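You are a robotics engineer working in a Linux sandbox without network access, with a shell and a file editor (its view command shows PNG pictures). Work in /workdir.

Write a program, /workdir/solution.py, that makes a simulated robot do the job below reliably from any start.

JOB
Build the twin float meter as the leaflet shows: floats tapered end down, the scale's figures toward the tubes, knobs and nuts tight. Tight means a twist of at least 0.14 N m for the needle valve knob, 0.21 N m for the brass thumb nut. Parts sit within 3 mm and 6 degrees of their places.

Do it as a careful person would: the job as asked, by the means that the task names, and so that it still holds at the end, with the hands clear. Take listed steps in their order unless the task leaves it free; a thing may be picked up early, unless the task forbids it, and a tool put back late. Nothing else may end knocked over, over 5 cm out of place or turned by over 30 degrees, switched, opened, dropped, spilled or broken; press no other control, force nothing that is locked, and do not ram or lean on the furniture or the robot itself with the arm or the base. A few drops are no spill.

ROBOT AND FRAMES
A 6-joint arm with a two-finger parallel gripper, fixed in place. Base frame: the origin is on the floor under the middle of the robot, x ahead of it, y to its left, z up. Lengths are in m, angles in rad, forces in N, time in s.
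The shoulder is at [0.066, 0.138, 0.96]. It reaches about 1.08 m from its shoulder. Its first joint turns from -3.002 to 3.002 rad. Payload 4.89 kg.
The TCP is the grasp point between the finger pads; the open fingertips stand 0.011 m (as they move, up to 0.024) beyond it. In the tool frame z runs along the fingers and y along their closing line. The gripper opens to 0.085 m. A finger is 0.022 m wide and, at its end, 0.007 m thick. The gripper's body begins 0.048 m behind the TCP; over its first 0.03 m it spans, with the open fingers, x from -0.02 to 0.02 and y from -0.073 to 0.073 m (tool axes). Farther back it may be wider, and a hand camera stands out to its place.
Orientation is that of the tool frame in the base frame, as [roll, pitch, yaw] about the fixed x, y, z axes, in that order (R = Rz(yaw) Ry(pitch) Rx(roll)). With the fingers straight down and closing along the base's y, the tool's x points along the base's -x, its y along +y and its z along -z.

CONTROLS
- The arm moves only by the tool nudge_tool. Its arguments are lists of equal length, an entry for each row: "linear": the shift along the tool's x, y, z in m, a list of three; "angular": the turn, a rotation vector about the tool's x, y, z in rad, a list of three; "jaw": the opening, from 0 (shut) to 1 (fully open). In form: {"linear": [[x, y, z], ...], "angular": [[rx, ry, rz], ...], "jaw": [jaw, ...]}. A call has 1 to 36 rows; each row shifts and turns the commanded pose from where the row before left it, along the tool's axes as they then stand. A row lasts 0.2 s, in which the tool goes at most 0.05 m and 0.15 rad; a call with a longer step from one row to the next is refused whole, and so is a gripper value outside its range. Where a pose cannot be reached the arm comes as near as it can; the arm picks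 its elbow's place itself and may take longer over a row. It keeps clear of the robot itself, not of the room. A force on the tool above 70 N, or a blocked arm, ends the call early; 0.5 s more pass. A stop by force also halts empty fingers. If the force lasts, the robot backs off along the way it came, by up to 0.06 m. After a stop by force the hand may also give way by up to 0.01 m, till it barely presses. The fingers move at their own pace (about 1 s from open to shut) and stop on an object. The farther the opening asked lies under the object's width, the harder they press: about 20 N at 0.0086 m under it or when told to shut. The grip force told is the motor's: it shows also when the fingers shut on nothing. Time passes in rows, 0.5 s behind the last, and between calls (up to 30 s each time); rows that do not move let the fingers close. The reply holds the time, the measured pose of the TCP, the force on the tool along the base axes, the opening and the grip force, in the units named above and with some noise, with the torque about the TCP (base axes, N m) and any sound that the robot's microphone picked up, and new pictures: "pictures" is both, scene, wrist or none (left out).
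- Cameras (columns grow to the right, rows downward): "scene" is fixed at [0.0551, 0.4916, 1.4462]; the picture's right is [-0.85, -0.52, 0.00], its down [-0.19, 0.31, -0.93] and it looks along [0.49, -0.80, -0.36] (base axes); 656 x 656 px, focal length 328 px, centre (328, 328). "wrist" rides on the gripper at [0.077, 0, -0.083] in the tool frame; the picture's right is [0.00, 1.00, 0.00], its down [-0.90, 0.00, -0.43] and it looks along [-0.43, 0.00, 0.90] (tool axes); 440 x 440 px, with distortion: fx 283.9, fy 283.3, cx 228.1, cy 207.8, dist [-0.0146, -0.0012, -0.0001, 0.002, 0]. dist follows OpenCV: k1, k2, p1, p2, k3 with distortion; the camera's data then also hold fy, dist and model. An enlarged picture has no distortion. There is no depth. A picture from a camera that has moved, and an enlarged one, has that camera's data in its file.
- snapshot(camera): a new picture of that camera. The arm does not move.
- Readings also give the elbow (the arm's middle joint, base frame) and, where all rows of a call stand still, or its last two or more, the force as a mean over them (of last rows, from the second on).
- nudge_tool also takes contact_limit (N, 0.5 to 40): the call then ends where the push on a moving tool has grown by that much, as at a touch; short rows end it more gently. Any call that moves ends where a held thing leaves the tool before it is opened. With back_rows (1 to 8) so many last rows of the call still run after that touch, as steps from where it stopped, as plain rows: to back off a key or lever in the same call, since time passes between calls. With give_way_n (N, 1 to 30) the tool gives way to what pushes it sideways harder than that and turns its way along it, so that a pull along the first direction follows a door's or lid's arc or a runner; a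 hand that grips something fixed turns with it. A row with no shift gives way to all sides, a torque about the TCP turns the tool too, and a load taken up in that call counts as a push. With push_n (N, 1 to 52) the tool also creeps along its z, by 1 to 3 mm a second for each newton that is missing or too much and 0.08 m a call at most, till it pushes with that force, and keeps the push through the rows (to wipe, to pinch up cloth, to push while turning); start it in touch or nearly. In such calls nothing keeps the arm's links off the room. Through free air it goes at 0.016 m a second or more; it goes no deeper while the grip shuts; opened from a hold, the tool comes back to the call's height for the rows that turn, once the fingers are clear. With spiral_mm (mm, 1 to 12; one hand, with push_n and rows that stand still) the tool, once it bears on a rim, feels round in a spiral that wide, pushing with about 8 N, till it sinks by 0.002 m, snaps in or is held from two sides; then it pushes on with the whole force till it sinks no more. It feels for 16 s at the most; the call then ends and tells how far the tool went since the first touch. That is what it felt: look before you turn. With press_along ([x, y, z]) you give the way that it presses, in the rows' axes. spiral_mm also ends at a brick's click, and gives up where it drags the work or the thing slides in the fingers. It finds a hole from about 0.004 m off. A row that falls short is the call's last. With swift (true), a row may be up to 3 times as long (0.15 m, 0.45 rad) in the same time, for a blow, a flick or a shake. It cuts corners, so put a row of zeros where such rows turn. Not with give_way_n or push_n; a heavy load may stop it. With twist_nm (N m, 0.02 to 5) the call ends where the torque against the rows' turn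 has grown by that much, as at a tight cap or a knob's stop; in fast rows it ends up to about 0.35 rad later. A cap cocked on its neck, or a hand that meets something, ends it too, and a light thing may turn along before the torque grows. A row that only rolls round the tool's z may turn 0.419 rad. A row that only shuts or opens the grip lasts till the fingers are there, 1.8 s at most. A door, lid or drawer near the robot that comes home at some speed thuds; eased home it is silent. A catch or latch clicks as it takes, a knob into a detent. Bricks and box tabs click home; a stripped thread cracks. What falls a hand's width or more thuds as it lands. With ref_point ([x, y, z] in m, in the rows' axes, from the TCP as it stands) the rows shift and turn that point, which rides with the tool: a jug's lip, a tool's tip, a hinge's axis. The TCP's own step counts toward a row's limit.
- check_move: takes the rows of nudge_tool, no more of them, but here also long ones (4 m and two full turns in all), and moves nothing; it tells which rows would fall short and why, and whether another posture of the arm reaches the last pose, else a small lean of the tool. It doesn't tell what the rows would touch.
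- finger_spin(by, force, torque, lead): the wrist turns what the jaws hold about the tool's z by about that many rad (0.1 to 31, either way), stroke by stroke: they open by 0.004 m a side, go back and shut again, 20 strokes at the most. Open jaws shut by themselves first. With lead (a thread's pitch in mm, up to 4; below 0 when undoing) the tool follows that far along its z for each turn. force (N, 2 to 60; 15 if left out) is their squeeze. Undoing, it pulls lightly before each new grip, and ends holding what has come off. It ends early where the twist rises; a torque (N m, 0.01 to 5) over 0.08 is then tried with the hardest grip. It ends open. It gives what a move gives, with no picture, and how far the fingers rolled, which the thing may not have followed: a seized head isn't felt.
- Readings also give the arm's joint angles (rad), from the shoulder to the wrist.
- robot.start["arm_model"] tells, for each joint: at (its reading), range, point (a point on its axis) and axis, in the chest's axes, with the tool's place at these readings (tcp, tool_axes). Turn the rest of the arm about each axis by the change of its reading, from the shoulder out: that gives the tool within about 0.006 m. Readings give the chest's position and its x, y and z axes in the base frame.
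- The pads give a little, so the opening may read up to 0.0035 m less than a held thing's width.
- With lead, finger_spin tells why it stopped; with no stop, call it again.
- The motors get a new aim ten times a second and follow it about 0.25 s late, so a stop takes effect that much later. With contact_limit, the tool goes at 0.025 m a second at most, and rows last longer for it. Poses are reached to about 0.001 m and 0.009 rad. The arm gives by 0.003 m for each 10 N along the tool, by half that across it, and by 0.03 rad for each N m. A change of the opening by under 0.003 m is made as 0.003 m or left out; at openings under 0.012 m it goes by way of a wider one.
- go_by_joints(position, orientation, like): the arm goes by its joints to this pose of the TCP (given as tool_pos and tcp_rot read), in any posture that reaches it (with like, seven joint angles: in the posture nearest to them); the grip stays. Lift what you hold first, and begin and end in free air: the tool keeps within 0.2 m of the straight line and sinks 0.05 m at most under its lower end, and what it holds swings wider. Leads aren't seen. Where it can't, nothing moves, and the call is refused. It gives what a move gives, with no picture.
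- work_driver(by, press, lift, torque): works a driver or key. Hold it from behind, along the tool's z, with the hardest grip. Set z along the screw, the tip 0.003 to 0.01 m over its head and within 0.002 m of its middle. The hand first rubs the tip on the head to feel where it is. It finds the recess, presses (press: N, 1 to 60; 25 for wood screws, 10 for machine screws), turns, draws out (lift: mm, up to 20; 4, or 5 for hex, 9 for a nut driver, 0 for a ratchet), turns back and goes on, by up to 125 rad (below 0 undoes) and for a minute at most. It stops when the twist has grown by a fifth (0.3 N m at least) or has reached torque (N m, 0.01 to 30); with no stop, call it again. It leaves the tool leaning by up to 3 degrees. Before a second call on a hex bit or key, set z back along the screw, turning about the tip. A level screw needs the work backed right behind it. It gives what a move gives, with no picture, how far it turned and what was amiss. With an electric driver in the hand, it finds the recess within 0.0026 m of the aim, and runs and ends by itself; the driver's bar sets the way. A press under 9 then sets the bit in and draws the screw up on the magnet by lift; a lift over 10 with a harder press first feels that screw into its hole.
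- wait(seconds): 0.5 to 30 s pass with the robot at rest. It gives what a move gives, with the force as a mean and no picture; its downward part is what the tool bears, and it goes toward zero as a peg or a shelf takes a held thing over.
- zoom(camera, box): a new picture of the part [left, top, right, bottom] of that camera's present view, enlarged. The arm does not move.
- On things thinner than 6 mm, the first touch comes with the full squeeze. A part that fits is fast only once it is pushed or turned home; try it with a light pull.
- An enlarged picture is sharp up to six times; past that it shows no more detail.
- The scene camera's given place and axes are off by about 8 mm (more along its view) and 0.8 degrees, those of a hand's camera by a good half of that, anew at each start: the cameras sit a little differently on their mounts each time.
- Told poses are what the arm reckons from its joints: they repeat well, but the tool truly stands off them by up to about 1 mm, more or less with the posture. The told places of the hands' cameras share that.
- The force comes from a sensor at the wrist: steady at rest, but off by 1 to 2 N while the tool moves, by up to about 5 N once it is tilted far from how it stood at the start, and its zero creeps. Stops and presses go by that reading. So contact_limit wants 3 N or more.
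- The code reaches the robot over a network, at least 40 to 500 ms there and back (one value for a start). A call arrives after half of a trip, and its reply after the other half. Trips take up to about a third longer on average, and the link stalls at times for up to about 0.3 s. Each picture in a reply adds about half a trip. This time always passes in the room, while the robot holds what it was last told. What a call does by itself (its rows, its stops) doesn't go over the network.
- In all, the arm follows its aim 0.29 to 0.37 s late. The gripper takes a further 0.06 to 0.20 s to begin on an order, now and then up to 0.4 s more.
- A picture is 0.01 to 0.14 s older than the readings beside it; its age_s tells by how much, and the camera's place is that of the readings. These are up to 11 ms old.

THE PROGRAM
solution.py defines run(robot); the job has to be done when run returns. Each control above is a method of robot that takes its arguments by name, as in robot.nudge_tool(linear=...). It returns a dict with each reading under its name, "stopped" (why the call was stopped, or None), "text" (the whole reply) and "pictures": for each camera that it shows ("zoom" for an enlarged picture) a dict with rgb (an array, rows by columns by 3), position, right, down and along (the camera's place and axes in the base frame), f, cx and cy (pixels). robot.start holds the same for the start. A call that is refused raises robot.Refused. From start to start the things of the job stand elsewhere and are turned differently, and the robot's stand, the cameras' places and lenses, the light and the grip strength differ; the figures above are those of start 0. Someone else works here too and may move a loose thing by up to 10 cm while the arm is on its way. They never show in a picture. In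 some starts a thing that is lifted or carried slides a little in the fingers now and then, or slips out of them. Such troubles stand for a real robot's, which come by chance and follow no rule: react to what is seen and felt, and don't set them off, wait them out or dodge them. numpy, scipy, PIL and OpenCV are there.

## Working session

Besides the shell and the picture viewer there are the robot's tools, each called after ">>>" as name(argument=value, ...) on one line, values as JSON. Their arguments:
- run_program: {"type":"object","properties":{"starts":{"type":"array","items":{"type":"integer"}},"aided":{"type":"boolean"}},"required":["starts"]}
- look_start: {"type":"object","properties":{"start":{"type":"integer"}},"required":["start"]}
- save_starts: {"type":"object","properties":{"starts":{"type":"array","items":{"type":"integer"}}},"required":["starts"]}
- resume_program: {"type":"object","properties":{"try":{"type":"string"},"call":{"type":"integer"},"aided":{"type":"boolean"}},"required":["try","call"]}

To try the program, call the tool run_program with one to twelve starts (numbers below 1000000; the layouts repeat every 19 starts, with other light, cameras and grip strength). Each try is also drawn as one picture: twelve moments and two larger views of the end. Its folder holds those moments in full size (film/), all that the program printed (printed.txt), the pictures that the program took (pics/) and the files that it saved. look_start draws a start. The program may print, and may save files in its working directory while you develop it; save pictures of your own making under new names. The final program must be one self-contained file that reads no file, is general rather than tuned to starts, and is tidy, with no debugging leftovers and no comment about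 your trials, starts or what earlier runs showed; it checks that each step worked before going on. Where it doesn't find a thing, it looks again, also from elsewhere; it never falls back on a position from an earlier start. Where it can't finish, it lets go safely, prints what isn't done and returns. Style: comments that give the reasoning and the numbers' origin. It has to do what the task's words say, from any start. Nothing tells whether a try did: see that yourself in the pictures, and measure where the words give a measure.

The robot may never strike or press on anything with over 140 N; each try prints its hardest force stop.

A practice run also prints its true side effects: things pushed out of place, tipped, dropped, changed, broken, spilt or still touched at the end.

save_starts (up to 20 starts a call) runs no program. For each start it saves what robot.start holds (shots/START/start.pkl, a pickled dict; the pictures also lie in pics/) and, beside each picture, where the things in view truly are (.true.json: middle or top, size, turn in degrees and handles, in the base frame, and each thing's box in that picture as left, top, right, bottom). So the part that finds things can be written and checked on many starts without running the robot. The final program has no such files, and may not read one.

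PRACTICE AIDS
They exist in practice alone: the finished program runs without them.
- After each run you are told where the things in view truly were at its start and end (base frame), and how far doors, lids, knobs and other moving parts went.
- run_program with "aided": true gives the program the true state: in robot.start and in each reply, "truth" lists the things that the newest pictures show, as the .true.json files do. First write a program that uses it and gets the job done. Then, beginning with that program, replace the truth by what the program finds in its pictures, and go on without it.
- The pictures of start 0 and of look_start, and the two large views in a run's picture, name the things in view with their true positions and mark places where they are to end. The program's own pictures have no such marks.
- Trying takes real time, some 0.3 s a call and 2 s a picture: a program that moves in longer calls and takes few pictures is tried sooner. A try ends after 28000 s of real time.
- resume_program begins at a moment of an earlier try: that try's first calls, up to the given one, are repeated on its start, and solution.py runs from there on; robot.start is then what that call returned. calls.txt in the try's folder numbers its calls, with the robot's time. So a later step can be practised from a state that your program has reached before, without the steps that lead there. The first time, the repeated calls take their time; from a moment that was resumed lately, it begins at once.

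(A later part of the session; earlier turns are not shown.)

```bash
cd /workdir; for s in 204 207 210 211 227; do echo "#### $s"; grep -E "=====|DROP|FORCED|LOCATED|TROUBLE|FOUND|FAILED|FITTED|rival|shove|Traceback|WRONGLY" runs/029_start$s/log.txt | cut -c1-220; done
```

```text
#### 204
   226  102 ===== needle valve knob
   249  115 DROP needle valve knob [-2.8, -3.2, 7.5]
   254  118 TROUBLE dropped on purpose []
   268  126 rival needle valve knob q0.42 c0.20 s0.03 e0.25 n278 at [-35.0, -42.0, 69.0] tilt 23 against needle valve knob q0.27 c0.17 s0.05 e0.18 n291 at [-34.0, -44.0, 67.0] tilt 0
   298  136 FOUND ([-22.0, -18.0, 53.0], 89) true [([117.0, -136.0, 15.0], 0, 103), ([116.0, -136.0, 55.0], 0, 103), ([-32.0, -45.0, 81.0], 0, 61), ([-24.0, -19.0, 53.0], 89, -82), ([344.0, -41.0, 19.0], 0, -84)]
   298  136 LOCATED False ([-22.0, -18.0, 53.0], 89) true [([117.0, -136.0, 15.0], 0), ([116.0, -136.0, 55.0], 0), ([-32.0, -45.0, 81.0], 0), ([-24.0, -19.0, 53.0], 89), ([344.0, -41.0, 19.0], 0)]
   349  157 FITTED [([116.0, -136.0, 15.0], 0), ([116.0, -137.0, 55.0], 0), ([-24.0, -19.0, 53.0], 89), ([-24.0, -19.0, 93.0], 89), ([-35.0, -46.0, 173.0], 1), ([-35.0, -46.0, 62.0], 0), ([344.0, -41.0, 19.0], 0)]
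   349  157 ===== needle valve knob
   366  165 TROUBLE the arm was stopped on its way: stopped in row 4: the held thing left the tool; the commanded pose is now the measured one []
   385  176 FOUND ([347.0, -41.0, 19.0], 0) true [([116.0, -136.0, 15.0], 0, 103), ([116.0, -137.0, 55.0], 0, 103), ([-24.0, -19.0, 53.0], 89, -82), ([-24.0, -19.0, 93.0], 89, -82), ([-35.0, -46.0, 173.0], 1, 102), ([345
   385  176 LOCATED False ([347.0, -41.0, 19.0], 0) true [([116.0, -136.0, 15.0], 0), ([116.0, -137.0, 55.0], 0), ([-24.0, -19.0, 53.0], 89), ([-24.0, -19.0, 93.0], 89), ([-35.0, -46.0, 173.0], 1), ([345.0, -41.0, 59.0],
   390  179 TROUBLE it isn't where it was seen []
   447  222 FOUND ([351.0, -121.0, 19.0], 180) true [([116.0, -136.0, 15.0], 0, 103), ([116.0, -137.0, 55.0], 0, 103), ([-24.0, -19.0, 53.0], 89, -82), ([-24.0, -19.0, 93.0], 89, -82), ([-35.0, -46.0, 173.0], 1, 102), ([
   447  222 LOCATED False ([351.0, -121.0, 19.0], 180) true [([116.0, -136.0, 15.0], 0), ([116.0, -137.0, 55.0], 0), ([-24.0, -19.0, 53.0], 89), ([-24.0, -19.0, 93.0], 89), ([-35.0, -46.0, 173.0], 1), ([345.0, -41.0, 59.
   504  246 FOUND ([60.0, -160.0, 14.0], 90) true [([116.0, -136.0, 15.0], 0, 103), ([116.0, -137.0, 55.0], 0, 103), ([-24.0, -19.0, 53.0], 89, -82), ([-24.0, -19.0, 93.0], 89, -82), ([-35.0, -46.0, 173.0], 1, 102), ([34
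   504  246 LOCATED False ([60.0, -160.0, 14.0], 90) true [([116.0, -136.0, 15.0], 0), ([116.0, -137.0, 55.0], 0), ([-24.0, -19.0, 53.0], 89), ([-24.0, -19.0, 93.0], 89), ([-35.0, -46.0, 173.0], 1), ([345.0, -41.0, 59.0]
   584  294 FITTED [([116.0, -135.0, 15.0], 0), ([116.0, -136.0, 55.0], 0), ([-24.0, -18.0, 53.0], 89), ([-24.0, -18.0, 93.0], 89), ([-35.0, -45.0, 173.0], 1), ([345.0, -40.0, 59.0], 2), ([345.0, -40.0, 19.0], 0), ([349.
   584  294 ===== wide tube bush
   620  308 DROP wide tube bush [-2.1, -1.9, 3.1]
   625  311 TROUBLE dropped on purpose []
   640  319 LOCATED True ([-22.0, 8.0, 41.0], 0) true [([-23.0, 8.0, 41.0], 0)]
   640  320 FITTED [([-23.0, 8.0, 41.0], 0)]
   640  320 ===== narrow tube bush
   688  343 FOUND ([59.0, -159.0, 9.0], 0) true [([57.0, -160.0, 9.0], 0, -19)]
   707  348 shove [19.3, 5.1, 0.0] [-0.2, -0.2, -0.8] [ 0.3  0.5 -0.2]
   719  355 FOUND ([76.0, -154.0, 9.0], 0) true [([74.0, -155.0, 9.0], 0, -22)]
   741  360 shove [-19.9, 1.8, 0.0] [-0.4, -0.5, 0.4] [-0.1  0.4 -0.3]
   754  367 FOUND ([61.0, -153.0, 9.0], 0) true [([60.0, -153.0, 9.0], 0, -18)]
   774  372 shove [-14.1, 14.2, 0.0] [-0.2, -0.2, -0.9] [0.  0.5 0.3]
   785  379 FOUND ([50.0, -142.0, 9.0], 0) true [([48.0, -143.0, 9.0], 0, -20)]
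   785  379 FORCED
   792  383 FOUND ([50.0, -142.0, 9.0], 0) true [([48.0, -143.0, 9.0], 0, -20)]
   792  383 LOCATED False ([50.0, -142.0, 9.0], 0) true [([48.0, -143.0, 9.0], 0)]
   827  401 FITTED [([20.0, 8.0, 41.0], 0)]
   827  401 ===== wide sight tube
   857  413 DROP wide sight tube [0.5, 4.9, 1.4]
   862  416 TROUBLE dropped on purpose []
   894  432 FOUND ([-43.0, 92.0, 13.0], 90) true [([-45.0, 91.0, 13.0], 90, -102)]
   894  432 LOCATED False ([-43.0, 92.0, 13.0], 90) true [([-45.0, 91.0, 13.0], 90)]
   946  452 FITTED [([-24.0, 7.0, 90.0], 180)]
   946  452 ===== narrow sight tube
   986  471 FITTED [([21.0, 7.0, 90.0], 0)]
   986  471 ===== wide float
  1021  489 FITTED [([-24.0, 6.0, 51.0], 0), ([-188.0, 90.0, 14.0], 0)]
  1021  489 ===== narrow float
  1053  507 FITTED [([20.0, 8.0, 51.0], 0), ([-265.0, -195.0, 10.0], 0)]
  1053  507 ===== wide float stop
  1078  521 DROP wide float stop [0.2, -0.0, 3.3]
  1083  524 TROUBLE dropped on purpose []
  1098  532 LOCATED True ([-22.0, 8.0, 142.0], 0) true [([-24.0, 7.0, 142.0], 0)]
  1098  533 FITTED [([-24.0, 7.0, 142.0], 0)]
  1098  533 ===== narrow float stop
  1123  546 DROP narrow float stop [-0.2, -2.7, 7.4]
  1127  549 TROUBLE dropped on purpose []
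  1143  557 LOCATED True ([22.0, 8.0, 142.0], 0) true [([21.0, 7.0, 142.0], 0)]
  1143  558 FITTED [([21.0, 7.0, 142.0], 0)]
  1143  558 ===== head block
  1175  573 DROP head block [0.3, 0.4, 5.5]
  1180  576 TROUBLE dropped on purpose []
  1196  584 LOCATED True ([0.0, 8.0, 160.0], 0) true [([-2.0, 7.0, 160.0], 0)]
  1196  585 FITTED [([-2.0, 7.0, 160.0], 0)]
  1196  585 ===== brass thumb nut
  1221  598 DROP brass thumb nut [3.6, -2.0, 4.6]
  1225  601 TROUBLE dropped on purpose []
  1239  609 rival brass thumb nut q0.21 c0.00 s0.00 e0.21 n332 at [-53.0, 7.0, 190.0] tilt 124 against brass thumb nut q0.17 c0.00 s0.00 e0.17 n279 at [-54.0, 8.0, 185.0] tilt 0
  1294  649 FOUND ([-75.0, 84.0, 14.0], 90) true [([226.0, -147.0, 12.0], 7, -87), ([226.0, -147.0, 53.0], 7, -87), ([-56.0, 7.0, 228.0], 1, -75), ([-57.0, 11.0, 206.0], 1, -75), ([-75.0, 116.0, 14.0], 89, 90), ([-76.0, 
  1294  649 LOCATED False ([-75.0, 84.0, 14.0], 90) true [([226.0, -147.0, 12.0], 7), ([226.0, -147.0, 53.0], 7), ([-56.0, 7.0, 228.0], 1), ([-57.0, 11.0, 206.0], 1), ([-75.0, 116.0, 14.0], 89), ([-76.0, 83.0, 14.0], 90)
  1360  674 FOUND ([58.0, -162.0, 14.0], 90) true [([226.0, -147.0, 12.0], 7, -87), ([226.0, -147.0, 53.0], 7, -87), ([-56.0, 7.0, 228.0], 1, -75), ([-57.0, 11.0, 206.0], 1, -75), ([-75.0, 116.0, 14.0], 89, 90), ([-77.0,
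  1360  674 LOCATED False ([58.0, -162.0, 14.0], 90) true [([226.0, -147.0, 12.0], 7), ([226.0, -147.0, 53.0], 7), ([-56.0, 7.0, 228.0], 1), ([-57.0, 11.0, 206.0], 1), ([-75.0, 116.0, 14.0], 89), ([-77.0, 82.0, 14.0], 91
  1387  685 TROUBLE the arm was stopped on its way: stopped in row 14: the held thing left the tool; the commanded pose is now the measured one ['heard: thud']
  1438  725 FOUND ([34.0, -155.0, 8.0], 180) true [([226.0, -147.0, 12.0], 7, -87), ([226.0, -147.0, 53.0], 7, -87), ([-56.0, 6.0, 228.0], 1, -75), ([-57.0, 11.0, 206.0], 1, -75), ([-75.0, 116.0, 14.0], 89, 90), ([-77.0,
  1438  725 LOCATED False ([34.0, -155.0, 8.0], 180) true [([226.0, -147.0, 12.0], 7), ([226.0, -147.0, 53.0], 7), ([-56.0, 6.0, 228.0], 1), ([-57.0, 11.0, 206.0], 1), ([-75.0, 116.0, 14.0], 89), ([-77.0, 82.0, 14.0], 91
  1452  732 TROUBLE it slipped out of the fingers []
  1465  739 FOUND ([34.0, -153.0, 8.0], 180) true [([226.0, -147.0, 12.0], 7, -87), ([226.0, -147.0, 53.0], 7, -87), ([-56.0, 6.0, 228.0], 1, -75), ([-57.0, 11.0, 206.0], 1, -75), ([-75.0, 116.0, 14.0], 89, 90), ([-77.0,
  1465  739 LOCATED False ([34.0, -153.0, 8.0], 180) true [([226.0, -147.0, 12.0], 7), ([226.0, -147.0, 53.0], 7), ([-56.0, 6.0, 228.0], 1), ([-57.0, 11.0, 206.0], 1), ([-75.0, 116.0, 14.0], 89), ([-77.0, 82.0, 14.0], 91
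  1516  763 FOUND ([57.0, -158.0, 14.0], 90) true [([226.0, -147.0, 12.0], 7, -87), ([226.0, -147.0, 53.0], 7, -87), ([-56.0, 6.0, 228.0], 1, -75), ([-57.0, 11.0, 206.0], 1, -75), ([-75.0, 116.0, 14.0], 89, 90), ([-77.0,
  1516  763 LOCATED False ([57.0, -158.0, 14.0], 90) true [([226.0, -147.0, 12.0], 7), ([226.0, -147.0, 53.0], 7), ([-56.0, 6.0, 228.0], 1), ([-57.0, 11.0, 206.0], 1), ([-75.0, 116.0, 14.0], 89), ([-77.0, 82.0, 14.0], 91
  1569  793 FITTED [([226.0, -148.0, 12.0], 7), ([226.0, -148.0, 53.0], 7), ([-76.0, 114.0, 14.0], 89), ([-77.0, 81.0, 14.0], 91), ([-77.0, 81.0, 53.0], 91), ([58.0, -161.0, 225.0], 91), ([33.0, -155.0, 8.0], 180), ([34.
  1569  793 ===== brass thumb nut
  1594  805 DROP brass thumb nut [0.9, -0.6, 0.2]
  1599  808 TROUBLE dropped on purpose []
  1613  816 LOCATED True ([54.0, 8.0, 183.0], 0) true [([226.0, -147.0, 12.0], 7), ([226.0, -147.0, 53.0], 7), ([-75.0, 116.0, 14.0], 89), ([-77.0, 82.0, 14.0], 91), ([-77.0, 82.0, 53.0], 91), ([58.0, -160.0, 225.0], 91)
  1613  817 FITTED [([226.0, -147.0, 12.0], 7), ([226.0, -147.0, 53.0], 7), ([-75.0, 116.0, 14.0], 89), ([-77.0, 82.0, 14.0], 91), ([-77.0, 82.0, 53.0], 91), ([58.0, -160.0, 225.0], 91), ([33.0, -153.0, 8.0], 180), ([34.
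#### 207
   231  102 ===== needle valve knob
   254  115 DROP needle valve knob [-1.6, 3.3, 6.9]
   259  118 TROUBLE dropped on purpose []
   274  126 rival needle valve knob q0.53 c0.29 s0.05 e0.29 n317 at [-36.0, -41.0, 64.0] tilt 22 against needle valve knob q0.22 c0.20 s0.13 e0.18 n291 at [-33.0, -45.0, 67.0] tilt 0
   295  132 FOUND ([-30.0, -30.0, 53.0], 91) true [([126.0, -185.0, 15.0], 0, 126), ([126.0, -185.0, 55.0], 0, 126), ([-35.0, -48.0, 81.0], 0, 111), ([252.0, -199.0, 15.0], 0, -71), ([-30.0, -29.0, 53.0], 92, 173)]
   295  132 LOCATED False ([-30.0, -30.0, 53.0], 91) true [([126.0, -185.0, 15.0], 0), ([126.0, -185.0, 55.0], 0), ([-35.0, -48.0, 81.0], 0), ([252.0, -199.0, 15.0], 0), ([-30.0, -29.0, 53.0], 92)]
   373  157 FOUND ([-60.0, -159.0, 14.0], 90) true [([126.0, -185.0, 15.0], 0, 126), ([126.0, -185.0, 55.0], 0, 126), ([-35.0, -48.0, 81.0], 0, 111), ([-30.0, -29.0, 53.0], 91, 171), ([-30.0, -29.0, 93.0], 91, 171), ([-5
   373  157 LOCATED False ([-60.0, -159.0, 14.0], 90) true [([126.0, -185.0, 15.0], 0), ([126.0, -185.0, 55.0], 0), ([-35.0, -48.0, 81.0], 0), ([-30.0, -29.0, 53.0], 91), ([-30.0, -29.0, 93.0], 91), ([-59.0, -159.0, 200.
   415  178 FITTED [([126.0, -186.0, 15.0], 0), ([126.0, -186.0, 55.0], 0), ([-59.0, -159.0, 200.0], 89), ([-60.0, -158.0, 13.0], 90), ([-60.0, -159.0, 53.0], 90), ([-34.0, -44.0, 98.0], 0), ([252.0, -200.0, 15.0], 0), (
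   415  178 ===== needle valve knob
   444  196 FITTED [([126.0, -185.0, 15.0], 0), ([126.0, -185.0, 55.0], 0), ([-59.0, -159.0, 200.0], 89), ([-60.0, -158.0, 13.0], 90), ([-60.0, -159.0, 53.0], 90), ([-34.0, -44.0, 98.0], 0), ([252.0, -200.0, 15.0], 1), (
   444  196 ===== wide tube bush
   476  210 DROP wide tube bush [-0.6, 1.1, 3.8]
   481  213 TROUBLE dropped on purpose []
   497  221 LOCATED True ([-22.0, 8.0, 41.0], 0) true [([-22.0, 8.0, 41.0], 0)]
   497  222 FITTED [([-22.0, 8.0, 41.0], 0)]
   497  222 ===== narrow tube bush
   542  245 FOUND ([-60.0, -159.0, 9.0], 0) true [([-60.0, -159.0, 9.0], 0, 79)]
   563  250 shove [-24.8, 24.7, 0.0] [0.2, 0.3, 0.3] [-0.2  0.4  0.4]
   576  257 FOUND ([-81.0, -134.0, 9.0], 0) true [([-81.0, -134.0, 9.0], 0, 81)]
   614  279 FOUND ([-60.0, -159.0, 9.0], 0) true [([-60.0, -159.0, 9.0], 0, 77)]
   638  284 shove [-24.8, 24.7, 0.0] [0.9, -0.2, 0.8] [0.2 0.6 0.1]
   651  291 FOUND ([-82.0, -134.0, 9.0], 0) true [([-81.0, -134.0, 9.0], 0, 80)]
   651  291 FORCED
   657  295 FOUND ([-82.0, -134.0, 9.0], 0) true [([-81.0, -134.0, 9.0], 0, 80)]
   657  295 LOCATED False ([-82.0, -134.0, 9.0], 0) true [([-81.0, -134.0, 9.0], 0)]
   693  313 FITTED [([23.0, 8.0, 41.0], 0)]
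   693  313 ===== wide sight tube
   724  325 DROP wide sight tube [-0.9, 2.3, 6.8]
   729  328 TROUBLE dropped on purpose []
   746  336 LOCATED True ([-22.0, 8.0, 90.0], 0) true [([-21.0, 9.0, 90.0], 0)]
   746  337 FITTED [([-21.0, 9.0, 90.0], 0)]
   746  337 ===== narrow sight tube
   786  355 FITTED [([21.0, 8.0, 90.0], 0)]
   786  355 ===== wide float
   816  369 DROP wide float [1.0, 1.4, 2.7]
   821  372 TROUBLE dropped on purpose []
   900  424 FOUND ([28.0, -25.0, 49.0], 92) true [([28.0, -25.0, 49.0], 89, 148), ([-393.0, 31.0, 11.0], 10, 175)]
   900  424 LOCATED False ([28.0, -25.0, 49.0], 92) true [([28.0, -25.0, 49.0], 89), ([-393.0, 31.0, 11.0], 10)]
   900  424 TROUBLE there is no room to take it []
   939  429 FOUND ([28.0, -25.0, 49.0], 91) true [([28.0, -25.0, 49.0], 89, 148), ([-393.0, 31.0, 11.0], 10, 175)]
   939  429 LOCATED False ([28.0, -25.0, 49.0], 91) true [([28.0, -25.0, 49.0], 89), ([-393.0, 31.0, 11.0], 10)]
   939  429 TROUBLE there is no room to take it []
   977  434 FOUND ([28.0, -26.0, 51.0], 92) true [([28.0, -25.0, 49.0], 89, 148), ([-393.0, 31.0, 11.0], 10, 175)]
   977  434 LOCATED False ([28.0, -26.0, 51.0], 92) true [([28.0, -25.0, 49.0], 89), ([-393.0, 31.0, 11.0], 10)]
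   977  434 TROUBLE there is no room to take it []
  1016  439 FOUND ([28.0, -25.0, 49.0], 92) true [([28.0, -25.0, 49.0], 89, 148), ([-393.0, 31.0, 11.0], 10, 175)]
  1016  439 LOCATED False ([28.0, -25.0, 49.0], 92) true [([28.0, -25.0, 49.0], 89), ([-393.0, 31.0, 11.0], 10)]
  1016  439 TROUBLE there is no room to take it []
  1054  444 FOUND ([28.0, -25.0, 49.0], 90) true [([28.0, -25.0, 49.0], 89, 148), ([-393.0, 31.0, 11.0], 10, 175)]
  1054  444 LOCATED False ([28.0, -25.0, 49.0], 90) true [([28.0, -25.0, 49.0], 89), ([-393.0, 31.0, 11.0], 10)]
  1054  444 TROUBLE there is no room to take it []
  1092  449 FOUND ([28.0, -25.0, 49.0], 92) true [([28.0, -25.0, 49.0], 89, 148), ([-393.0, 31.0, 11.0], 10, 175)]
  1092  449 LOCATED False ([28.0, -25.0, 49.0], 92) true [([28.0, -25.0, 49.0], 89), ([-393.0, 31.0, 11.0], 10)]
  1092  449 TROUBLE there is no room to take it []
  1131  454 FOUND ([28.0, -25.0, 49.0], 91) true [([28.0, -25.0, 49.0], 89, 148), ([-393.0, 31.0, 11.0], 10, 175)]
  1131  454 LOCATED False ([28.0, -25.0, 49.0], 91) true [([28.0, -25.0, 49.0], 89), ([-393.0, 31.0, 11.0], 10)]
  1131  454 TROUBLE there is no room to take it []
  1169  459 FOUND ([28.0, -25.0, 49.0], 92) true [([28.0, -25.0, 49.0], 89, 148), ([-393.0, 31.0, 11.0], 10, 175)]
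  1169  459 LOCATED False ([28.0, -25.0, 49.0], 92) true [([28.0, -25.0, 49.0], 89), ([-393.0, 31.0, 11.0], 10)]
  1169  459 TROUBLE there is no room to take it []
  1208  464 FOUND ([28.0, -25.0, 50.0], 91) true [([28.0, -25.0, 49.0], 89, 148), ([-393.0, 31.0, 11.0], 10, 175)]
  1208  464 LOCATED False ([28.0, -25.0, 50.0], 91) true [([28.0, -25.0, 49.0], 89), ([-393.0, 31.0, 11.0], 10)]
  1208  464 TROUBLE there is no room to take it []
  1246  469 FOUND ([28.0, -25.0, 49.0], 92) true [([28.0, -25.0, 49.0], 89, 148), ([-393.0, 31.0, 11.0], 10, 175)]
  1246  469 LOCATED False ([28.0, -25.0, 49.0], 92) true [([28.0, -25.0, 49.0], 89), ([-393.0, 31.0, 11.0], 10)]
  1246  469 TROUBLE there is no room to take it []
  1285  474 FOUND ([28.0, -25.0, 49.0], 92) true [([28.0, -25.0, 49.0], 89, 148), ([-393.0, 31.0, 11.0], 10, 175)]
  1285  474 LOCATED False ([28.0, -25.0, 49.0], 92) true [([28.0, -25.0, 49.0], 89), ([-393.0, 31.0, 11.0], 10)]
  1285  474 TROUBLE there is no room to take it []
  1317  475 FAILED wide float there is no room to take it
  1317  475 ===== narrow float
  1348  488 DROP narrow float [-1.4, -0.2, 7.5]
  1352  491 TROUBLE dropped on purpose []
< truncated lines 161-208 >
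...97.0, 56.0, 10.0], 0)]
   836  469 FAILED wide float the wide float wasn't found
   836  469 ===== narrow float
   867  482 DROP narrow float [-0.0, -0.1, 3.3]
   871  485 TROUBLE dropped on purpose []
   887  493 LOCATED True ([22.0, 8.0, 52.0], 0) true [([21.0, 8.0, 51.0], 0), ([-145.0, 26.0, 14.0], 0)]
   887  494 FITTED [([21.0, 8.0, 51.0], 0), ([-145.0, 26.0, 14.0], 0)]
   887  494 ===== wide float stop
   918  508 DROP wide float stop [-0.4, 2.3, 6.0]
   923  511 TROUBLE dropped on purpose []
   937  519 LOCATED True ([-22.0, 8.0, 142.0], 0) true [([-23.0, 9.0, 142.0], 0)]
   937  520 FITTED [([-23.0, 9.0, 142.0], 0)]
   937  520 ===== narrow float stop
   964  534 DROP narrow float stop [0.1, -0.5, 6.1]
   968  537 TROUBLE dropped on purpose []
   984  545 LOCATED True ([22.0, 8.0, 142.0], 0) true [([21.0, 8.0, 142.0], 0)]
   984  546 FITTED [([21.0, 8.0, 142.0], 0)]
   984  546 ===== head block
  1008  559 DROP head block [1.1, -2.9, 7.3]
  1012  562 TROUBLE dropped on purpose []
  1047  578 FOUND ([-22.0, 121.0, 20.0], 89) true [([-23.0, 122.0, 17.0], 90, 175)]
  1047  578 LOCATED False ([-22.0, 121.0, 20.0], 89) true [([-23.0, 122.0, 17.0], 90)]
  1070  584 shove [49.8, -4.6, 0.0] [0.5, -0.3, 0.4] [0.3 0.  0. ]
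  1083  591 FOUND ([26.0, 118.0, 18.0], 90) true [([26.0, 118.0, 17.0], 90, 175)]
  1083  591 LOCATED False ([26.0, 118.0, 18.0], 90) true [([26.0, 118.0, 17.0], 90)]
  1110  597 shove [19.9, -1.8, 0.0] [-0.1, 0.8, 0.2] [0.2 0.  0.1]
  1121  604 FOUND ([42.0, 118.0, 17.0], 90) true [([42.0, 117.0, 17.0], 90, 176)]
  1121  604 LOCATED False ([42.0, 118.0, 17.0], 90) true [([42.0, 117.0, 17.0], 90)]
  1144  610 shove [-34.9, 3.2, 0.0] [-0.1, -0.1, -0.5] [-0.1 -0.2 -0.2]
  1158  617 FOUND ([12.0, 122.0, 17.0], 90) true [([11.0, 122.0, 17.0], 90, 175)]
  1158  617 LOCATED False ([12.0, 122.0, 17.0], 90) true [([11.0, 122.0, 17.0], 90)]
  1181  623 shove [19.9, -1.8, 0.0] [-0.1, 0.6, 0.3] [ 0.3 -0.1  0. ]
  1192  630 FOUND ([29.0, 121.0, 17.0], 90) true [([29.0, 121.0, 17.0], 90, 175)]
  1192  630 LOCATED False ([29.0, 121.0, 17.0], 90) true [([29.0, 121.0, 17.0], 90)]
  1218  636 shove [19.9, -1.8, 0.0] [0.2, 0.3, -0.6] [ 0.3 -0.1 -0.1]
  1241  645 FOUND ([46.0, 120.0, 17.0], 90) true [([46.0, 119.0, 17.0], 90, 176)]
  1241  645 LOCATED False ([46.0, 120.0, 17.0], 90) true [([46.0, 119.0, 17.0], 90)]
  1271  651 shove [-19.9, 1.8, 0.0] [0.0, -0.2, -0.2] [ 0.2 -0.3  0. ]
  1285  658 FOUND ([30.0, 122.0, 17.0], 90) true [([29.0, 122.0, 17.0], 90, 175)]
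  1285  658 LOCATED False ([30.0, 122.0, 17.0], 90) true [([29.0, 122.0, 17.0], 90)]
  1306  664 shove [19.9, -1.8, 0.0] [3.2, 2.2, 5.4] [-0.6  1.  -0.4]
  1317  671 FOUND ([46.0, 120.0, 19.0], 91) true [([46.0, 121.0, 17.0], 90, 176)]
  1317  671 LOCATED False ([46.0, 120.0, 19.0], 91) true [([46.0, 121.0, 17.0], 90)]
  1340  677 shove [-19.9, 1.8, 0.0] [-0.4, 0.0, -0.4] [-0.3 -0.6 -0.3]
  1369  686 FOUND ([30.0, 123.0, 17.0], 90) true [([31.0, 123.0, 17.0], 90, 175)]
  1369  686 LOCATED False ([30.0, 123.0, 17.0], 90) true [([31.0, 123.0, 17.0], 90)]
  1392  692 TROUBLE the fingers met something on the way down []
  1404  699 FOUND ([36.0, 123.0, 18.0], 90) true [([36.0, 122.0, 17.0], 90, 176)]
  1404  699 LOCATED False ([36.0, 123.0, 18.0], 90) true [([36.0, 122.0, 17.0], 90)]
  1424  705 shove [19.9, -1.8, 0.0] [13.1, 10.5, 7.7] [-1.  -0.3 -2.9]
  1435  712 FOUND ([37.0, 123.0, 17.0], 90) true [([37.0, 122.0, 17.0], 90, 176)]
  1435  712 LOCATED False ([37.0, 123.0, 17.0], 90) true [([37.0, 122.0, 17.0], 90)]
  1455  718 TROUBLE the fingers met something on the way down []
  1457  719 FAILED head block the fingers met something on the way down
#### 211
   306  116 ===== needle valve knob
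   342  130 DROP needle valve knob [0.3, 0.9, 6.4]
   347  133 TROUBLE dropped on purpose []
   363  141 LOCATED True ([-34.0, -45.0, 62.0], 0) true [([153.0, -4.0, 19.0], 0), ([152.0, -4.0, 59.0], 0), ([-34.0, -45.0, 209.0], 1), ([-34.0, -45.0, 62.0], 0), ([390.0, -12.0, 13.0], 90)]
   363  142 FITTED [([153.0, -4.0, 19.0], 0), ([152.0, -4.0, 59.0], 0), ([-34.0, -45.0, 209.0], 1), ([-34.0, -45.0, 62.0], 0), ([390.0, -12.0, 13.0], 90)]
   363  142 ===== needle valve knob
   400  157 DROP needle valve knob [0.3, 0.2, 2.1]
   406  160 TROUBLE dropped on purpose []
   424  168 LOCATED True ([34.0, -45.0, 62.0], 0) true [([153.0, -3.0, 19.0], 0), ([152.0, -4.0, 59.0], 0), ([-34.0, -45.0, 209.0], 1), ([389.0, -12.0, 13.0], 90), ([389.0, -12.0, 53.0], 90), ([34.0, -44.0, 149.0], 0), (
   424  169 FITTED [([153.0, -3.0, 19.0], 0), ([152.0, -4.0, 59.0], 0), ([-34.0, -45.0, 209.0], 1), ([389.0, -12.0, 13.0], 90), ([389.0, -12.0, 53.0], 90), ([34.0, -44.0, 149.0], 0), ([-34.0, -45.0, 62.0], 0), ([34.0, -4
   424  169 ===== wide tube bush
   475  192 FOUND ([40.0, -160.0, 9.0], 0) true [([40.0, -160.0, 9.0], 0, -121)]
   508  197 shove [-34.9, 3.1, 0.0] [0.4, 0.2, 0.2] [-0.3 -0.2 -0.2]
   521  204 FOUND ([8.0, -156.0, 9.0], 0) true [([7.0, -156.0, 9.0], 0, -125)]
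   569  226 FOUND ([40.0, -160.0, 9.0], 0) true [([40.0, -160.0, 9.0], 0, -120)]
   599  231 shove [-34.9, 3.1, 0.0] [0.2, -0.8, -0.1] [ 0.1 -0.6 -0.1]
   613  238 FOUND ([8.0, -157.0, 9.0], 0) true [([7.0, -158.0, 9.0], 0, -120)]
   613  238 FORCED
   623  242 FOUND ([8.0, -157.0, 9.0], 0) true [([7.0, -158.0, 9.0], 0, -120)]
   623  242 LOCATED False ([8.0, -157.0, 9.0], 0) true [([7.0, -158.0, 9.0], 0)]
   666  260 FITTED [([-23.0, 9.0, 41.0], 0)]
   666  260 ===== narrow tube bush
   702  274 DROP narrow tube bush [-1.0, 2.7, 6.4]
   707  277 TROUBLE dropped on purpose []
   724  285 LOCATED True ([22.0, 8.0, 41.0], 0) true [([22.0, 8.0, 41.0], 0)]
   724  286 FITTED [([22.0, 8.0, 41.0], 0)]
   724  286 ===== wide sight tube
   769  304 FITTED [([-22.0, 8.0, 90.0], 0)]
   769  304 ===== narrow sight tube
   817  323 FITTED [([22.0, 9.0, 90.0], 0)]
   817  323 ===== wide float
   858  341 FITTED [([-23.0, 8.0, 52.0], 0), ([-117.0, -182.0, 10.0], 0)]
   858  341 ===== narrow float
   889  355 DROP narrow float [1.1, -1.4, 4.8]
   894  358 TROUBLE dropped on purpose []
   911  366 LOCATED True ([22.0, 8.0, 51.0], 0) true [([21.0, 9.0, 51.0], 0), ([-221.0, -17.0, 14.0], 0)]
   911  367 FITTED [([21.0, 9.0, 51.0], 0), ([-221.0, -17.0, 14.0], 0)]
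   911  367 ===== wide float stop
   943  380 DROP wide float stop [0.0, 0.2, 6.4]
   948  383 TROUBLE dropped on purpose []
   966  391 LOCATED True ([-22.0, 8.0, 142.0], 0) true [([-23.0, 7.0, 142.0], 0)]
   966  392 FITTED [([-23.0, 7.0, 142.0], 0)]
   966  392 ===== narrow float stop
   996  405 DROP narrow float stop [5.5, 2.2, 2.7]
  1001  408 TROUBLE dropped on purpose []
  1018  416 LOCATED True ([22.0, 8.0, 142.0], 0) true [([22.0, 8.0, 142.0], 0)]
  1018  417 FITTED [([22.0, 8.0, 142.0], 0)]
  1018  417 ===== head block
  1045  430 DROP head block [1.2, 1.9, 7.2]
  1050  433 TROUBLE dropped on purpose []
  1068  441 LOCATED False ([-1.0, 8.0, 192.0], 0) true [([-3.0, 7.0, 192.0], 0)]
  1101  459 FITTED [([0.0, 8.0, 160.0], 0)]
  1101  459 ===== brass thumb nut
  1130  473 DROP brass thumb nut [-1.3, -1.3, 1.1]
  1136  476 TROUBLE dropped on purpose []
  1151  484 LOCATED True ([-54.0, 8.0, 183.0], 0) true [([192.0, -200.0, 8.0], 0), ([192.0, -200.0, 47.0], 0), ([-54.0, 7.0, 223.0], 0), ([-52.0, 7.0, 203.0], 0), ([312.0, -190.0, 10.0], 22), ([-55.0, 8.0, 183.0], 0)]
  1151  485 FITTED [([192.0, -200.0, 8.0], 0), ([192.0, -200.0, 47.0], 0), ([-54.0, 7.0, 223.0], 0), ([-52.0, 7.0, 203.0], 0), ([312.0, -190.0, 10.0], 22), ([-55.0, 8.0, 183.0], 0)]
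  1151  485 ===== brass thumb nut
  1180  498 DROP brass thumb nut [-1.9, -4.6, 0.8]
  1185  501 TROUBLE dropped on purpose []
  1202  509 rival brass thumb nut q0.30 c0.06 s0.02 e0.27 n293 at [53.0, 9.0, 198.0] tilt 92 against brass thumb nut q0.22 c0.05 s0.02 e0.21 n281 at [53.0, 8.0, 194.0] tilt 0
  1266  547 FOUND ([97.0, 10.0, 11.0], 44) true [([192.0, -200.0, 8.0], 0, 1), ([192.0, -200.0, 47.0], 0, 1), ([-54.0, 7.0, 223.0], 0, 0), ([-52.0, 6.0, 203.0], 0, 0), ([313.0, -190.0, 10.0], 22, 153), ([313.0, -190.0, 5
  1266  547 LOCATED False ([97.0, 10.0, 11.0], 44) true [([192.0, -200.0, 8.0], 0), ([192.0, -200.0, 47.0], 0), ([-54.0, 7.0, 223.0], 0), ([-52.0, 6.0, 203.0], 0), ([313.0, -190.0, 10.0], 22), ([313.0, -190.0, 50.0], 22)
  1312  567 rival brass thumb nut q0.74 c0.54 s0.15 e0.35 n187 at [53.0, 8.0, 183.0] tilt 178 against brass thumb nut q0.58 c0.47 s0.23 e0.33 n138 at [54.0, 8.0, 180.0] tilt 0
  1333  574 rival brass thumb nut q1.08 c0.68 s0.02 e0.47 n400 at [54.0, 7.0, 179.0] tilt 180 against brass thumb nut q0.50 c0.50 s0.24 e0.24 n281 at [54.0, 8.0, 180.0] tilt 0
  1333  574 TROUBLE it isn't seen in its place []
  1359  581 rival brass thumb nut q1.42 c0.72 s0.00 e0.71 n389 at [53.0, 7.0, 177.0] tilt 180 against brass thumb nut q0.50 c0.50 s0.24 e0.24 n281 at [54.0, 8.0, 180.0] tilt 0
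  1359  581 LOCATED False ([53.0, 7.0, 177.0], 180) true [([192.0, -200.0, 8.0], 0), ([192.0, -200.0, 47.0], 0), ([-54.0, 7.0, 223.0], 0), ([-52.0, 7.0, 203.0], 0), ([312.0, -190.0, 10.0], 22), ([312.0, -190.0, 50.0], 22
  1448  614 FOUND ([60.0, -161.0, 14.0], 90) true [([192.0, -200.0, 8.0], 0, 1), ([192.0, -200.0, 47.0], 0, 1), ([-54.0, 7.0, 223.0], 0, 0), ([-52.0, 7.0, 203.0], 0, 0), ([312.0, -190.0, 10.0], 22, 153), ([312.0, -190.0,
  1448  614 LOCATED False ([60.0, -161.0, 14.0], 90) true [([192.0, -200.0, 8.0], 0), ([192.0, -200.0, 47.0], 0), ([-54.0, 7.0, 223.0], 0), ([-52.0, 7.0, 203.0], 0), ([312.0, -190.0, 10.0], 22), ([312.0, -190.0, 50.0], 2
  1528  655 FITTED [([192.0, -201.0, 8.0], 0), ([192.0, -201.0, 47.0], 0), ([-54.0, 6.0, 223.0], 0), ([-52.0, 6.0, 203.0], 0), ([313.0, -191.0, 10.0], 22), ([313.0, -191.0, 50.0], 22), ([100.0, 9.0, 14.0], 136), ([100.0,
#### 227
   248  104 ===== needle valve knob
   272  117 DROP needle valve knob [0.8, 0.3, 7.5]
   276  120 TROUBLE dropped on purpose []
   291  128 LOCATED True ([-34.0, -45.0, 62.0], 0) true [([171.0, -199.0, 15.0], 0), ([171.0, -201.0, 55.0], 0), ([-35.0, -44.0, 82.0], 1), ([268.0, -174.0, 19.0], 0), ([-34.0, -45.0, 62.0], 0)]
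   291  129 FITTED [([171.0, -199.0, 15.0], 0), ([171.0, -201.0, 55.0], 0), ([-35.0, -44.0, 82.0], 1), ([268.0, -174.0, 19.0], 0), ([-34.0, -45.0, 62.0], 0)]
   291  129 ===== needle valve knob
   314  142 DROP needle valve knob [2.6, -1.7, 7.5]
   319  145 TROUBLE dropped on purpose []
   334  153 LOCATED True ([34.0, -45.0, 62.0], 0) true [([171.0, -200.0, 15.0], 0), ([171.0, -201.0, 55.0], 0), ([-35.0, -45.0, 82.0], 1), ([268.0, -174.0, 19.0], 0), ([269.0, -175.0, 59.0], 0), ([34.0, -43.0, 82.0], 0),
   334  154 FITTED [([171.0, -200.0, 15.0], 0), ([171.0, -201.0, 55.0], 0), ([-35.0, -45.0, 82.0], 1), ([268.0, -174.0, 19.0], 0), ([269.0, -175.0, 59.0], 0), ([34.0, -43.0, 82.0], 0), ([34.0, -45.0, 62.0], 0), ([-34.0, 
   334  154 ===== wide tube bush
   351  161 TROUBLE forcing the fingers shut to 0 mm
   353  162 FORCED
   405  202 FOUND ([-186.0, -10.0, 13.0], 0) true [([-186.0, -9.0, 13.0], 0, -85)]
   405  202 LOCATED False ([-186.0, -10.0, 13.0], 0) true [([-186.0, -9.0, 13.0], 0)]
   446  220 FITTED [([-23.0, 8.0, 41.0], 0)]
   446  220 ===== narrow tube bush
   482  234 DROP narrow tube bush [-0.0, 0.1, 7.9]
   487  237 TROUBLE dropped on purpose []
   503  245 LOCATED True ([22.0, 8.0, 41.0], 0) true [([22.0, 8.0, 41.0], 0)]
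   503  246 FITTED [([22.0, 8.0, 41.0], 0)]
   503  246 ===== wide sight tube
   519  253 TROUBLE it slipped out of the fingers []
   529  259 FOUND ([-242.0, 50.0, 54.0], 0) true [([-242.0, 50.0, 54.0], 0, 155)]
   529  259 LOCATED False ([-242.0, 50.0, 54.0], 0) true [([-242.0, 50.0, 54.0], 0)]
   570  277 FITTED [([-24.0, 8.0, 90.0], 0)]
   570  277 ===== narrow sight tube
   608  291 DROP narrow sight tube [0.6, -1.3, 1.1]
   613  294 TROUBLE dropped on purpose []
   629  302 LOCATED True ([22.0, 8.0, 90.0], 0) true [([21.0, 7.0, 90.0], 0)]
   629  303 FITTED [([21.0, 7.0, 90.0], 0)]
   629  303 ===== wide float
   658  316 DROP wide float [-0.0, 0.0, 2.4]
   663  319 TROUBLE dropped on purpose []
   679  327 LOCATED True ([-22.0, 8.0, 51.0], 0) true [([-21.0, 9.0, 51.0], 0), ([-356.0, -197.0, 10.0], 0)]
   679  328 FITTED [([-21.0, 9.0, 51.0], 0), ([-356.0, -197.0, 10.0], 0)]
   679  328 ===== narrow float
   706  341 DROP narrow float [-1.8, 4.7, 5.1]
   710  344 TROUBLE dropped on purpose []
   727  352 LOCATED True ([22.0, 8.0, 51.0], 0) true [([23.0, 8.0, 52.0], 0), ([-283.0, -100.0, 14.0], 0)]
   727  353 FITTED [([23.0, 8.0, 52.0], 0), ([-283.0, -100.0, 14.0], 0)]
   727  353 ===== wide float stop
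   757  366 DROP wide float stop [-0.1, 0.1, 6.8]
   762  369 TROUBLE dropped on purpose []
   778  377 LOCATED True ([-22.0, 8.0, 142.0], 0) true [([-23.0, 8.0, 142.0], 0)]
   778  378 FITTED [([-23.0, 8.0, 142.0], 0)]
   778  378 ===== narrow float stop
   806  391 DROP narrow float stop [2.3, 1.7, 5.9]
   811  394 TROUBLE dropped on purpose []
   827  402 LOCATED True ([22.0, 8.0, 142.0], 0) true [([22.0, 9.0, 142.0], 0)]
   827  403 FITTED [([22.0, 9.0, 142.0], 0)]
   827  403 ===== head block
   867  419 DROP head block [-3.8, 2.4, 3.9]
   872  422 TROUBLE dropped on purpose []
   912  438 FOUND ([-24.0, -111.0, 30.0], 20) true [([-24.0, -112.0, 30.0], 20, -125)]
   912  438 LOCATED False ([-24.0, -111.0, 30.0], 20) true [([-24.0, -112.0, 30.0], 20)]
   949  456 FITTED [([0.0, 8.0, 160.0], 0)]
   949  456 ===== brass thumb nut
   979  470 DROP brass thumb nut [-1.1, 5.3, 4.6]
   984  473 TROUBLE dropped on purpose []
   998  481 rival brass thumb nut q0.28 c0.03 s0.01 e0.27 n292 at [-57.0, 8.0, 194.0] tilt 89 against brass thumb nut q0.17 c0.04 s0.02 e0.16 n280 at [-54.0, 8.0, 186.0] tilt 0
  1122  585 FOUND None true [([148.0, -4.0, 12.0], 0, 44), ([148.0, -4.0, 51.0], 0, 44), ([-54.0, 7.0, 226.0], 1, -47), ([-57.0, 3.0, 206.0], 1, -47), ([-226.0, -241.0, 15.0], 108, 63), ([-197.0, -659.0, -732.0], 0, 77),
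  1122  585 LOCATED False None true [([148.0, -4.0, 12.0], 0), ([148.0, -4.0, 51.0], 0), ([-54.0, 7.0, 226.0], 1), ([-57.0, 3.0, 206.0], 1), ([-226.0, -241.0, 15.0], 108), ([-197.0, -659.0, -732.0], 0), ([357.0, -165.0, 
  1122  585 FAILED brass thumb nut the brass thumb nut wasn't found
  1122  585 ===== brass thumb nut
  1156  598 DROP brass thumb nut [-1.1, 1.6, 4.3]
  1160  601 TROUBLE dropped on purpose []
  1175  609 rival brass thumb nut q0.29 c0.07 s0.02 e0.24 n391 at [55.0, 5.0, 204.0] tilt 127 against brass thumb nut q0.20 c0.01 s0.00 e0.19 n279 at [54.0, 8.0, 188.0] tilt 0
  1298  713 FOUND None true [([148.0, -4.0, 12.0], 0, 44), ([148.0, -4.0, 51.0], 0, 44), ([-54.0, 7.0, 226.0], 1, -47), ([-57.0, 3.0, 206.0], 1, -47), ([-226.0, -241.0, 15.0], 108, 63), ([-197.0, -659.0, -732.0], 0, 77),
  1298  713 LOCATED False None true [([148.0, -4.0, 12.0], 0), ([148.0, -4.0, 51.0], 0), ([-54.0, 7.0, 226.0], 1), ([-57.0, 3.0, 206.0], 1), ([-226.0, -241.0, 15.0], 108), ([-197.0, -659.0, -732.0], 0), ([356.0, -166.0, 
  1298  713 FAILED brass thumb nut the brass thumb nut wasn't found
```

```bash
cd /workdir; awk '/===== wide float$/,/===== narrow float$/' runs/029_start210/log.txt | cut -c1-200 | head -90; awk '/===== narrow float$/,/===== wide float stop/' runs/029_start207/log.txt | grep -E "DROP|FOUND|TROUBLE" | cut -c1-200 | head -5; grep -E "=====|DROP|FORCED|LOCATED|TROUBLE|FOUND|FAILED|FITTED|rival|shove|Traceback|WRONGLY" runs/029_start210/log.txt | cut -c1-200 | head -40
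```

```text
   678  334 ===== wide float
   678  334 plan seat 0.39 grip [0.0, 0.0, 37.6] 0 slant 3
   687  338 hover wide float q1.19 c0.71 s0.00 e0.48 n120 at [-219.0, -45.0, 16.0] tilt 3 [-0.1, -0.4, -0.0]
   693  341 shut 17.6 41.4 [0.2 0.  0.5]
   695  343 inhand 0.69 81 0.69 True [-0.1, -1.1, -0.0] [-0. -0.  0.] gap 17.6
   703  346 inhand 0.69 86 0.69 True [0.8, -0.3, 0.1] [-0.  -0.1  0. ] gap 17.6
   703  347 base [0.5, -0.9, -0.0] -0.01 0.71 198
   705  348 DROP wide float [-1.1, -1.9, 0.2]
   706  349 HEARD ['heard: thud']
   709  351 TROUBLE dropped on purpose []
   717  355 base [-0.5, 0.4, 0.0] -0.04 0.83 243
   724  359 mounted 2 wide float q0.61 c0.38 s0.00 e0.25 n274 at [-21.0, 8.0, 146.0] tilt 0 [-0.8, -0.2, 94.6]
   731  363 inspect 2 ['wide float q1.17 c0.96 s0.00 e0.21 n114 at [-13.0, -34.0, 51.0] tilt 0']
   739  367 inspect 2 ['wide float q1.20 c0.96 s0.00 e0.24 n152 at [-20.0, -35.0, 52.0] tilt 36']
   744  369 inspect 3 ['wide float q1.04 c0.85 s0.00 e0.20 n209 at [-22.0, -35.0, 53.0] tilt 38']
   769  399 guesses wide float 10 []
   769  399 guesses wide float 50 []
   836  469 guesses wide float 10 []
   836  469 guesses wide float 50 []
   836  469 FOUND None true [([-23.0, 11.0, 51.0], 0, -158), ([-397.0, 56.0, 10.0], 0, -7)]
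   836  469 LOCATED False None true [([-23.0, 11.0, 51.0], 0), ([-397.0, 56.0, 10.0], 0)]
   836  469 FAILED wide float the wide float wasn't found
   836  469 ===== narrow float
  1348  488 DROP narrow float [-1.4, -0.2, 7.5]
  1352  491 TROUBLE dropped on purpose []
  1369  499 TROUBLE there is no room to take it []
  1392  506 TROUBLE there is no room to take it []
  1414  513 TROUBLE there is no room to take it []
   230  106 ===== needle valve knob
   261  125 FITTED [([125.0, -94.0, 15.0], 3), ([125.0, -94.0, 55.0], 3), ([-35.0, -45.0, 62.0], 0), ([394.0, -44.0, 15.0], 0)]
   261  125 ===== needle valve knob
   290  143 FITTED [([125.0, -93.0, 15.0], 3), ([125.0, -93.0, 55.0], 3), ([394.0, -43.0, 15.0], 0), ([393.0, -43.0, 55.0], 0), ([33.0, -44.0, 105.0], 1), ([-35.0, -45.0, 62.0], 0), ([33.0, -45.0, 62.
   290  143 ===== wide tube bush
   334  166 FOUND ([0.0, -158.0, 9.0], 0) true [([-0.0, -159.0, 9.0], 0, -12)]
   352  171 shove [-34.9, 3.2, 0.0] [-0.4, 0.4, 0.2] [ 0.1  0.4 -0.4]
   365  178 FOUND ([-30.0, -155.0, 9.0], 0) true [([-30.0, -156.0, 9.0], 0, -16)]
   400  200 FOUND ([0.0, -160.0, 9.0], 0) true [([-0.0, -160.0, 9.0], 0, -27)]
   418  205 shove [-34.9, 3.2, 0.0] [-0.5, 0.4, -0.3] [ 0.  -0.2 -0.2]
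   431  212 FOUND ([-30.0, -157.0, 9.0], 0) true [([-31.0, -158.0, 9.0], 0, -26)]
   431  212 FORCED
   439  216 FOUND ([-30.0, -157.0, 9.0], 0) true [([-31.0, -158.0, 9.0], 0, -26)]
   439  216 LOCATED False ([-30.0, -157.0, 9.0], 0) true [([-31.0, -158.0, 9.0], 0)]
   475  234 FITTED [([-22.0, 8.0, 41.0], 0)]
   475  234 ===== narrow tube bush
   503  248 DROP narrow tube bush [0.5, 0.2, 5.2]
   508  251 TROUBLE dropped on purpose []
   522  259 LOCATED True ([22.0, 8.0, 41.0], 0) true [([21.0, 8.0, 41.0], 0)]
   522  260 FITTED [([21.0, 8.0, 41.0], 0)]
   522  260 ===== wide sight tube
   553  273 DROP wide sight tube [1.5, -0.5, 7.8]
   557  276 TROUBLE dropped on purpose []
   572  284 LOCATED True ([-22.0, 8.0, 90.0], 0) true [([-22.0, 9.0, 90.0], 0)]
   572  285 FITTED [([-22.0, 9.0, 90.0], 0)]
   572  285 ===== narrow sight tube
   603  298 DROP narrow sight tube [-4.8, -1.4, 4.6]
   607  301 TROUBLE dropped on purpose []
   634  315 FOUND ([13.0, 8.0, 91.0], 11) true [([12.0, 7.0, 91.0], 11, 76)]
   634  315 LOCATED False ([13.0, 8.0, 91.0], 11) true [([12.0, 7.0, 91.0], 11)]
   678  334 FITTED [([22.0, 8.0, 90.0], 0)]
   678  334 ===== wide float
   705  348 DROP wide float [-1.1, -1.9, 0.2]
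   709  351 TROUBLE dropped on purpose []
   836  469 FOUND None true [([-23.0, 11.0, 51.0], 0, -158), ([-397.0, 56.0, 10.0], 0, -7)]
   836  469 LOCATED False None true [([-23.0, 11.0, 51.0], 0), ([-397.0, 56.0, 10.0], 0)]
   836  469 FAILED wide float the wide float wasn't found
   836  469 ===== narrow float
   867  482 DROP narrow float [-0.0, -0.1, 3.3]
   871  485 TROUBLE dropped on purpose []
```

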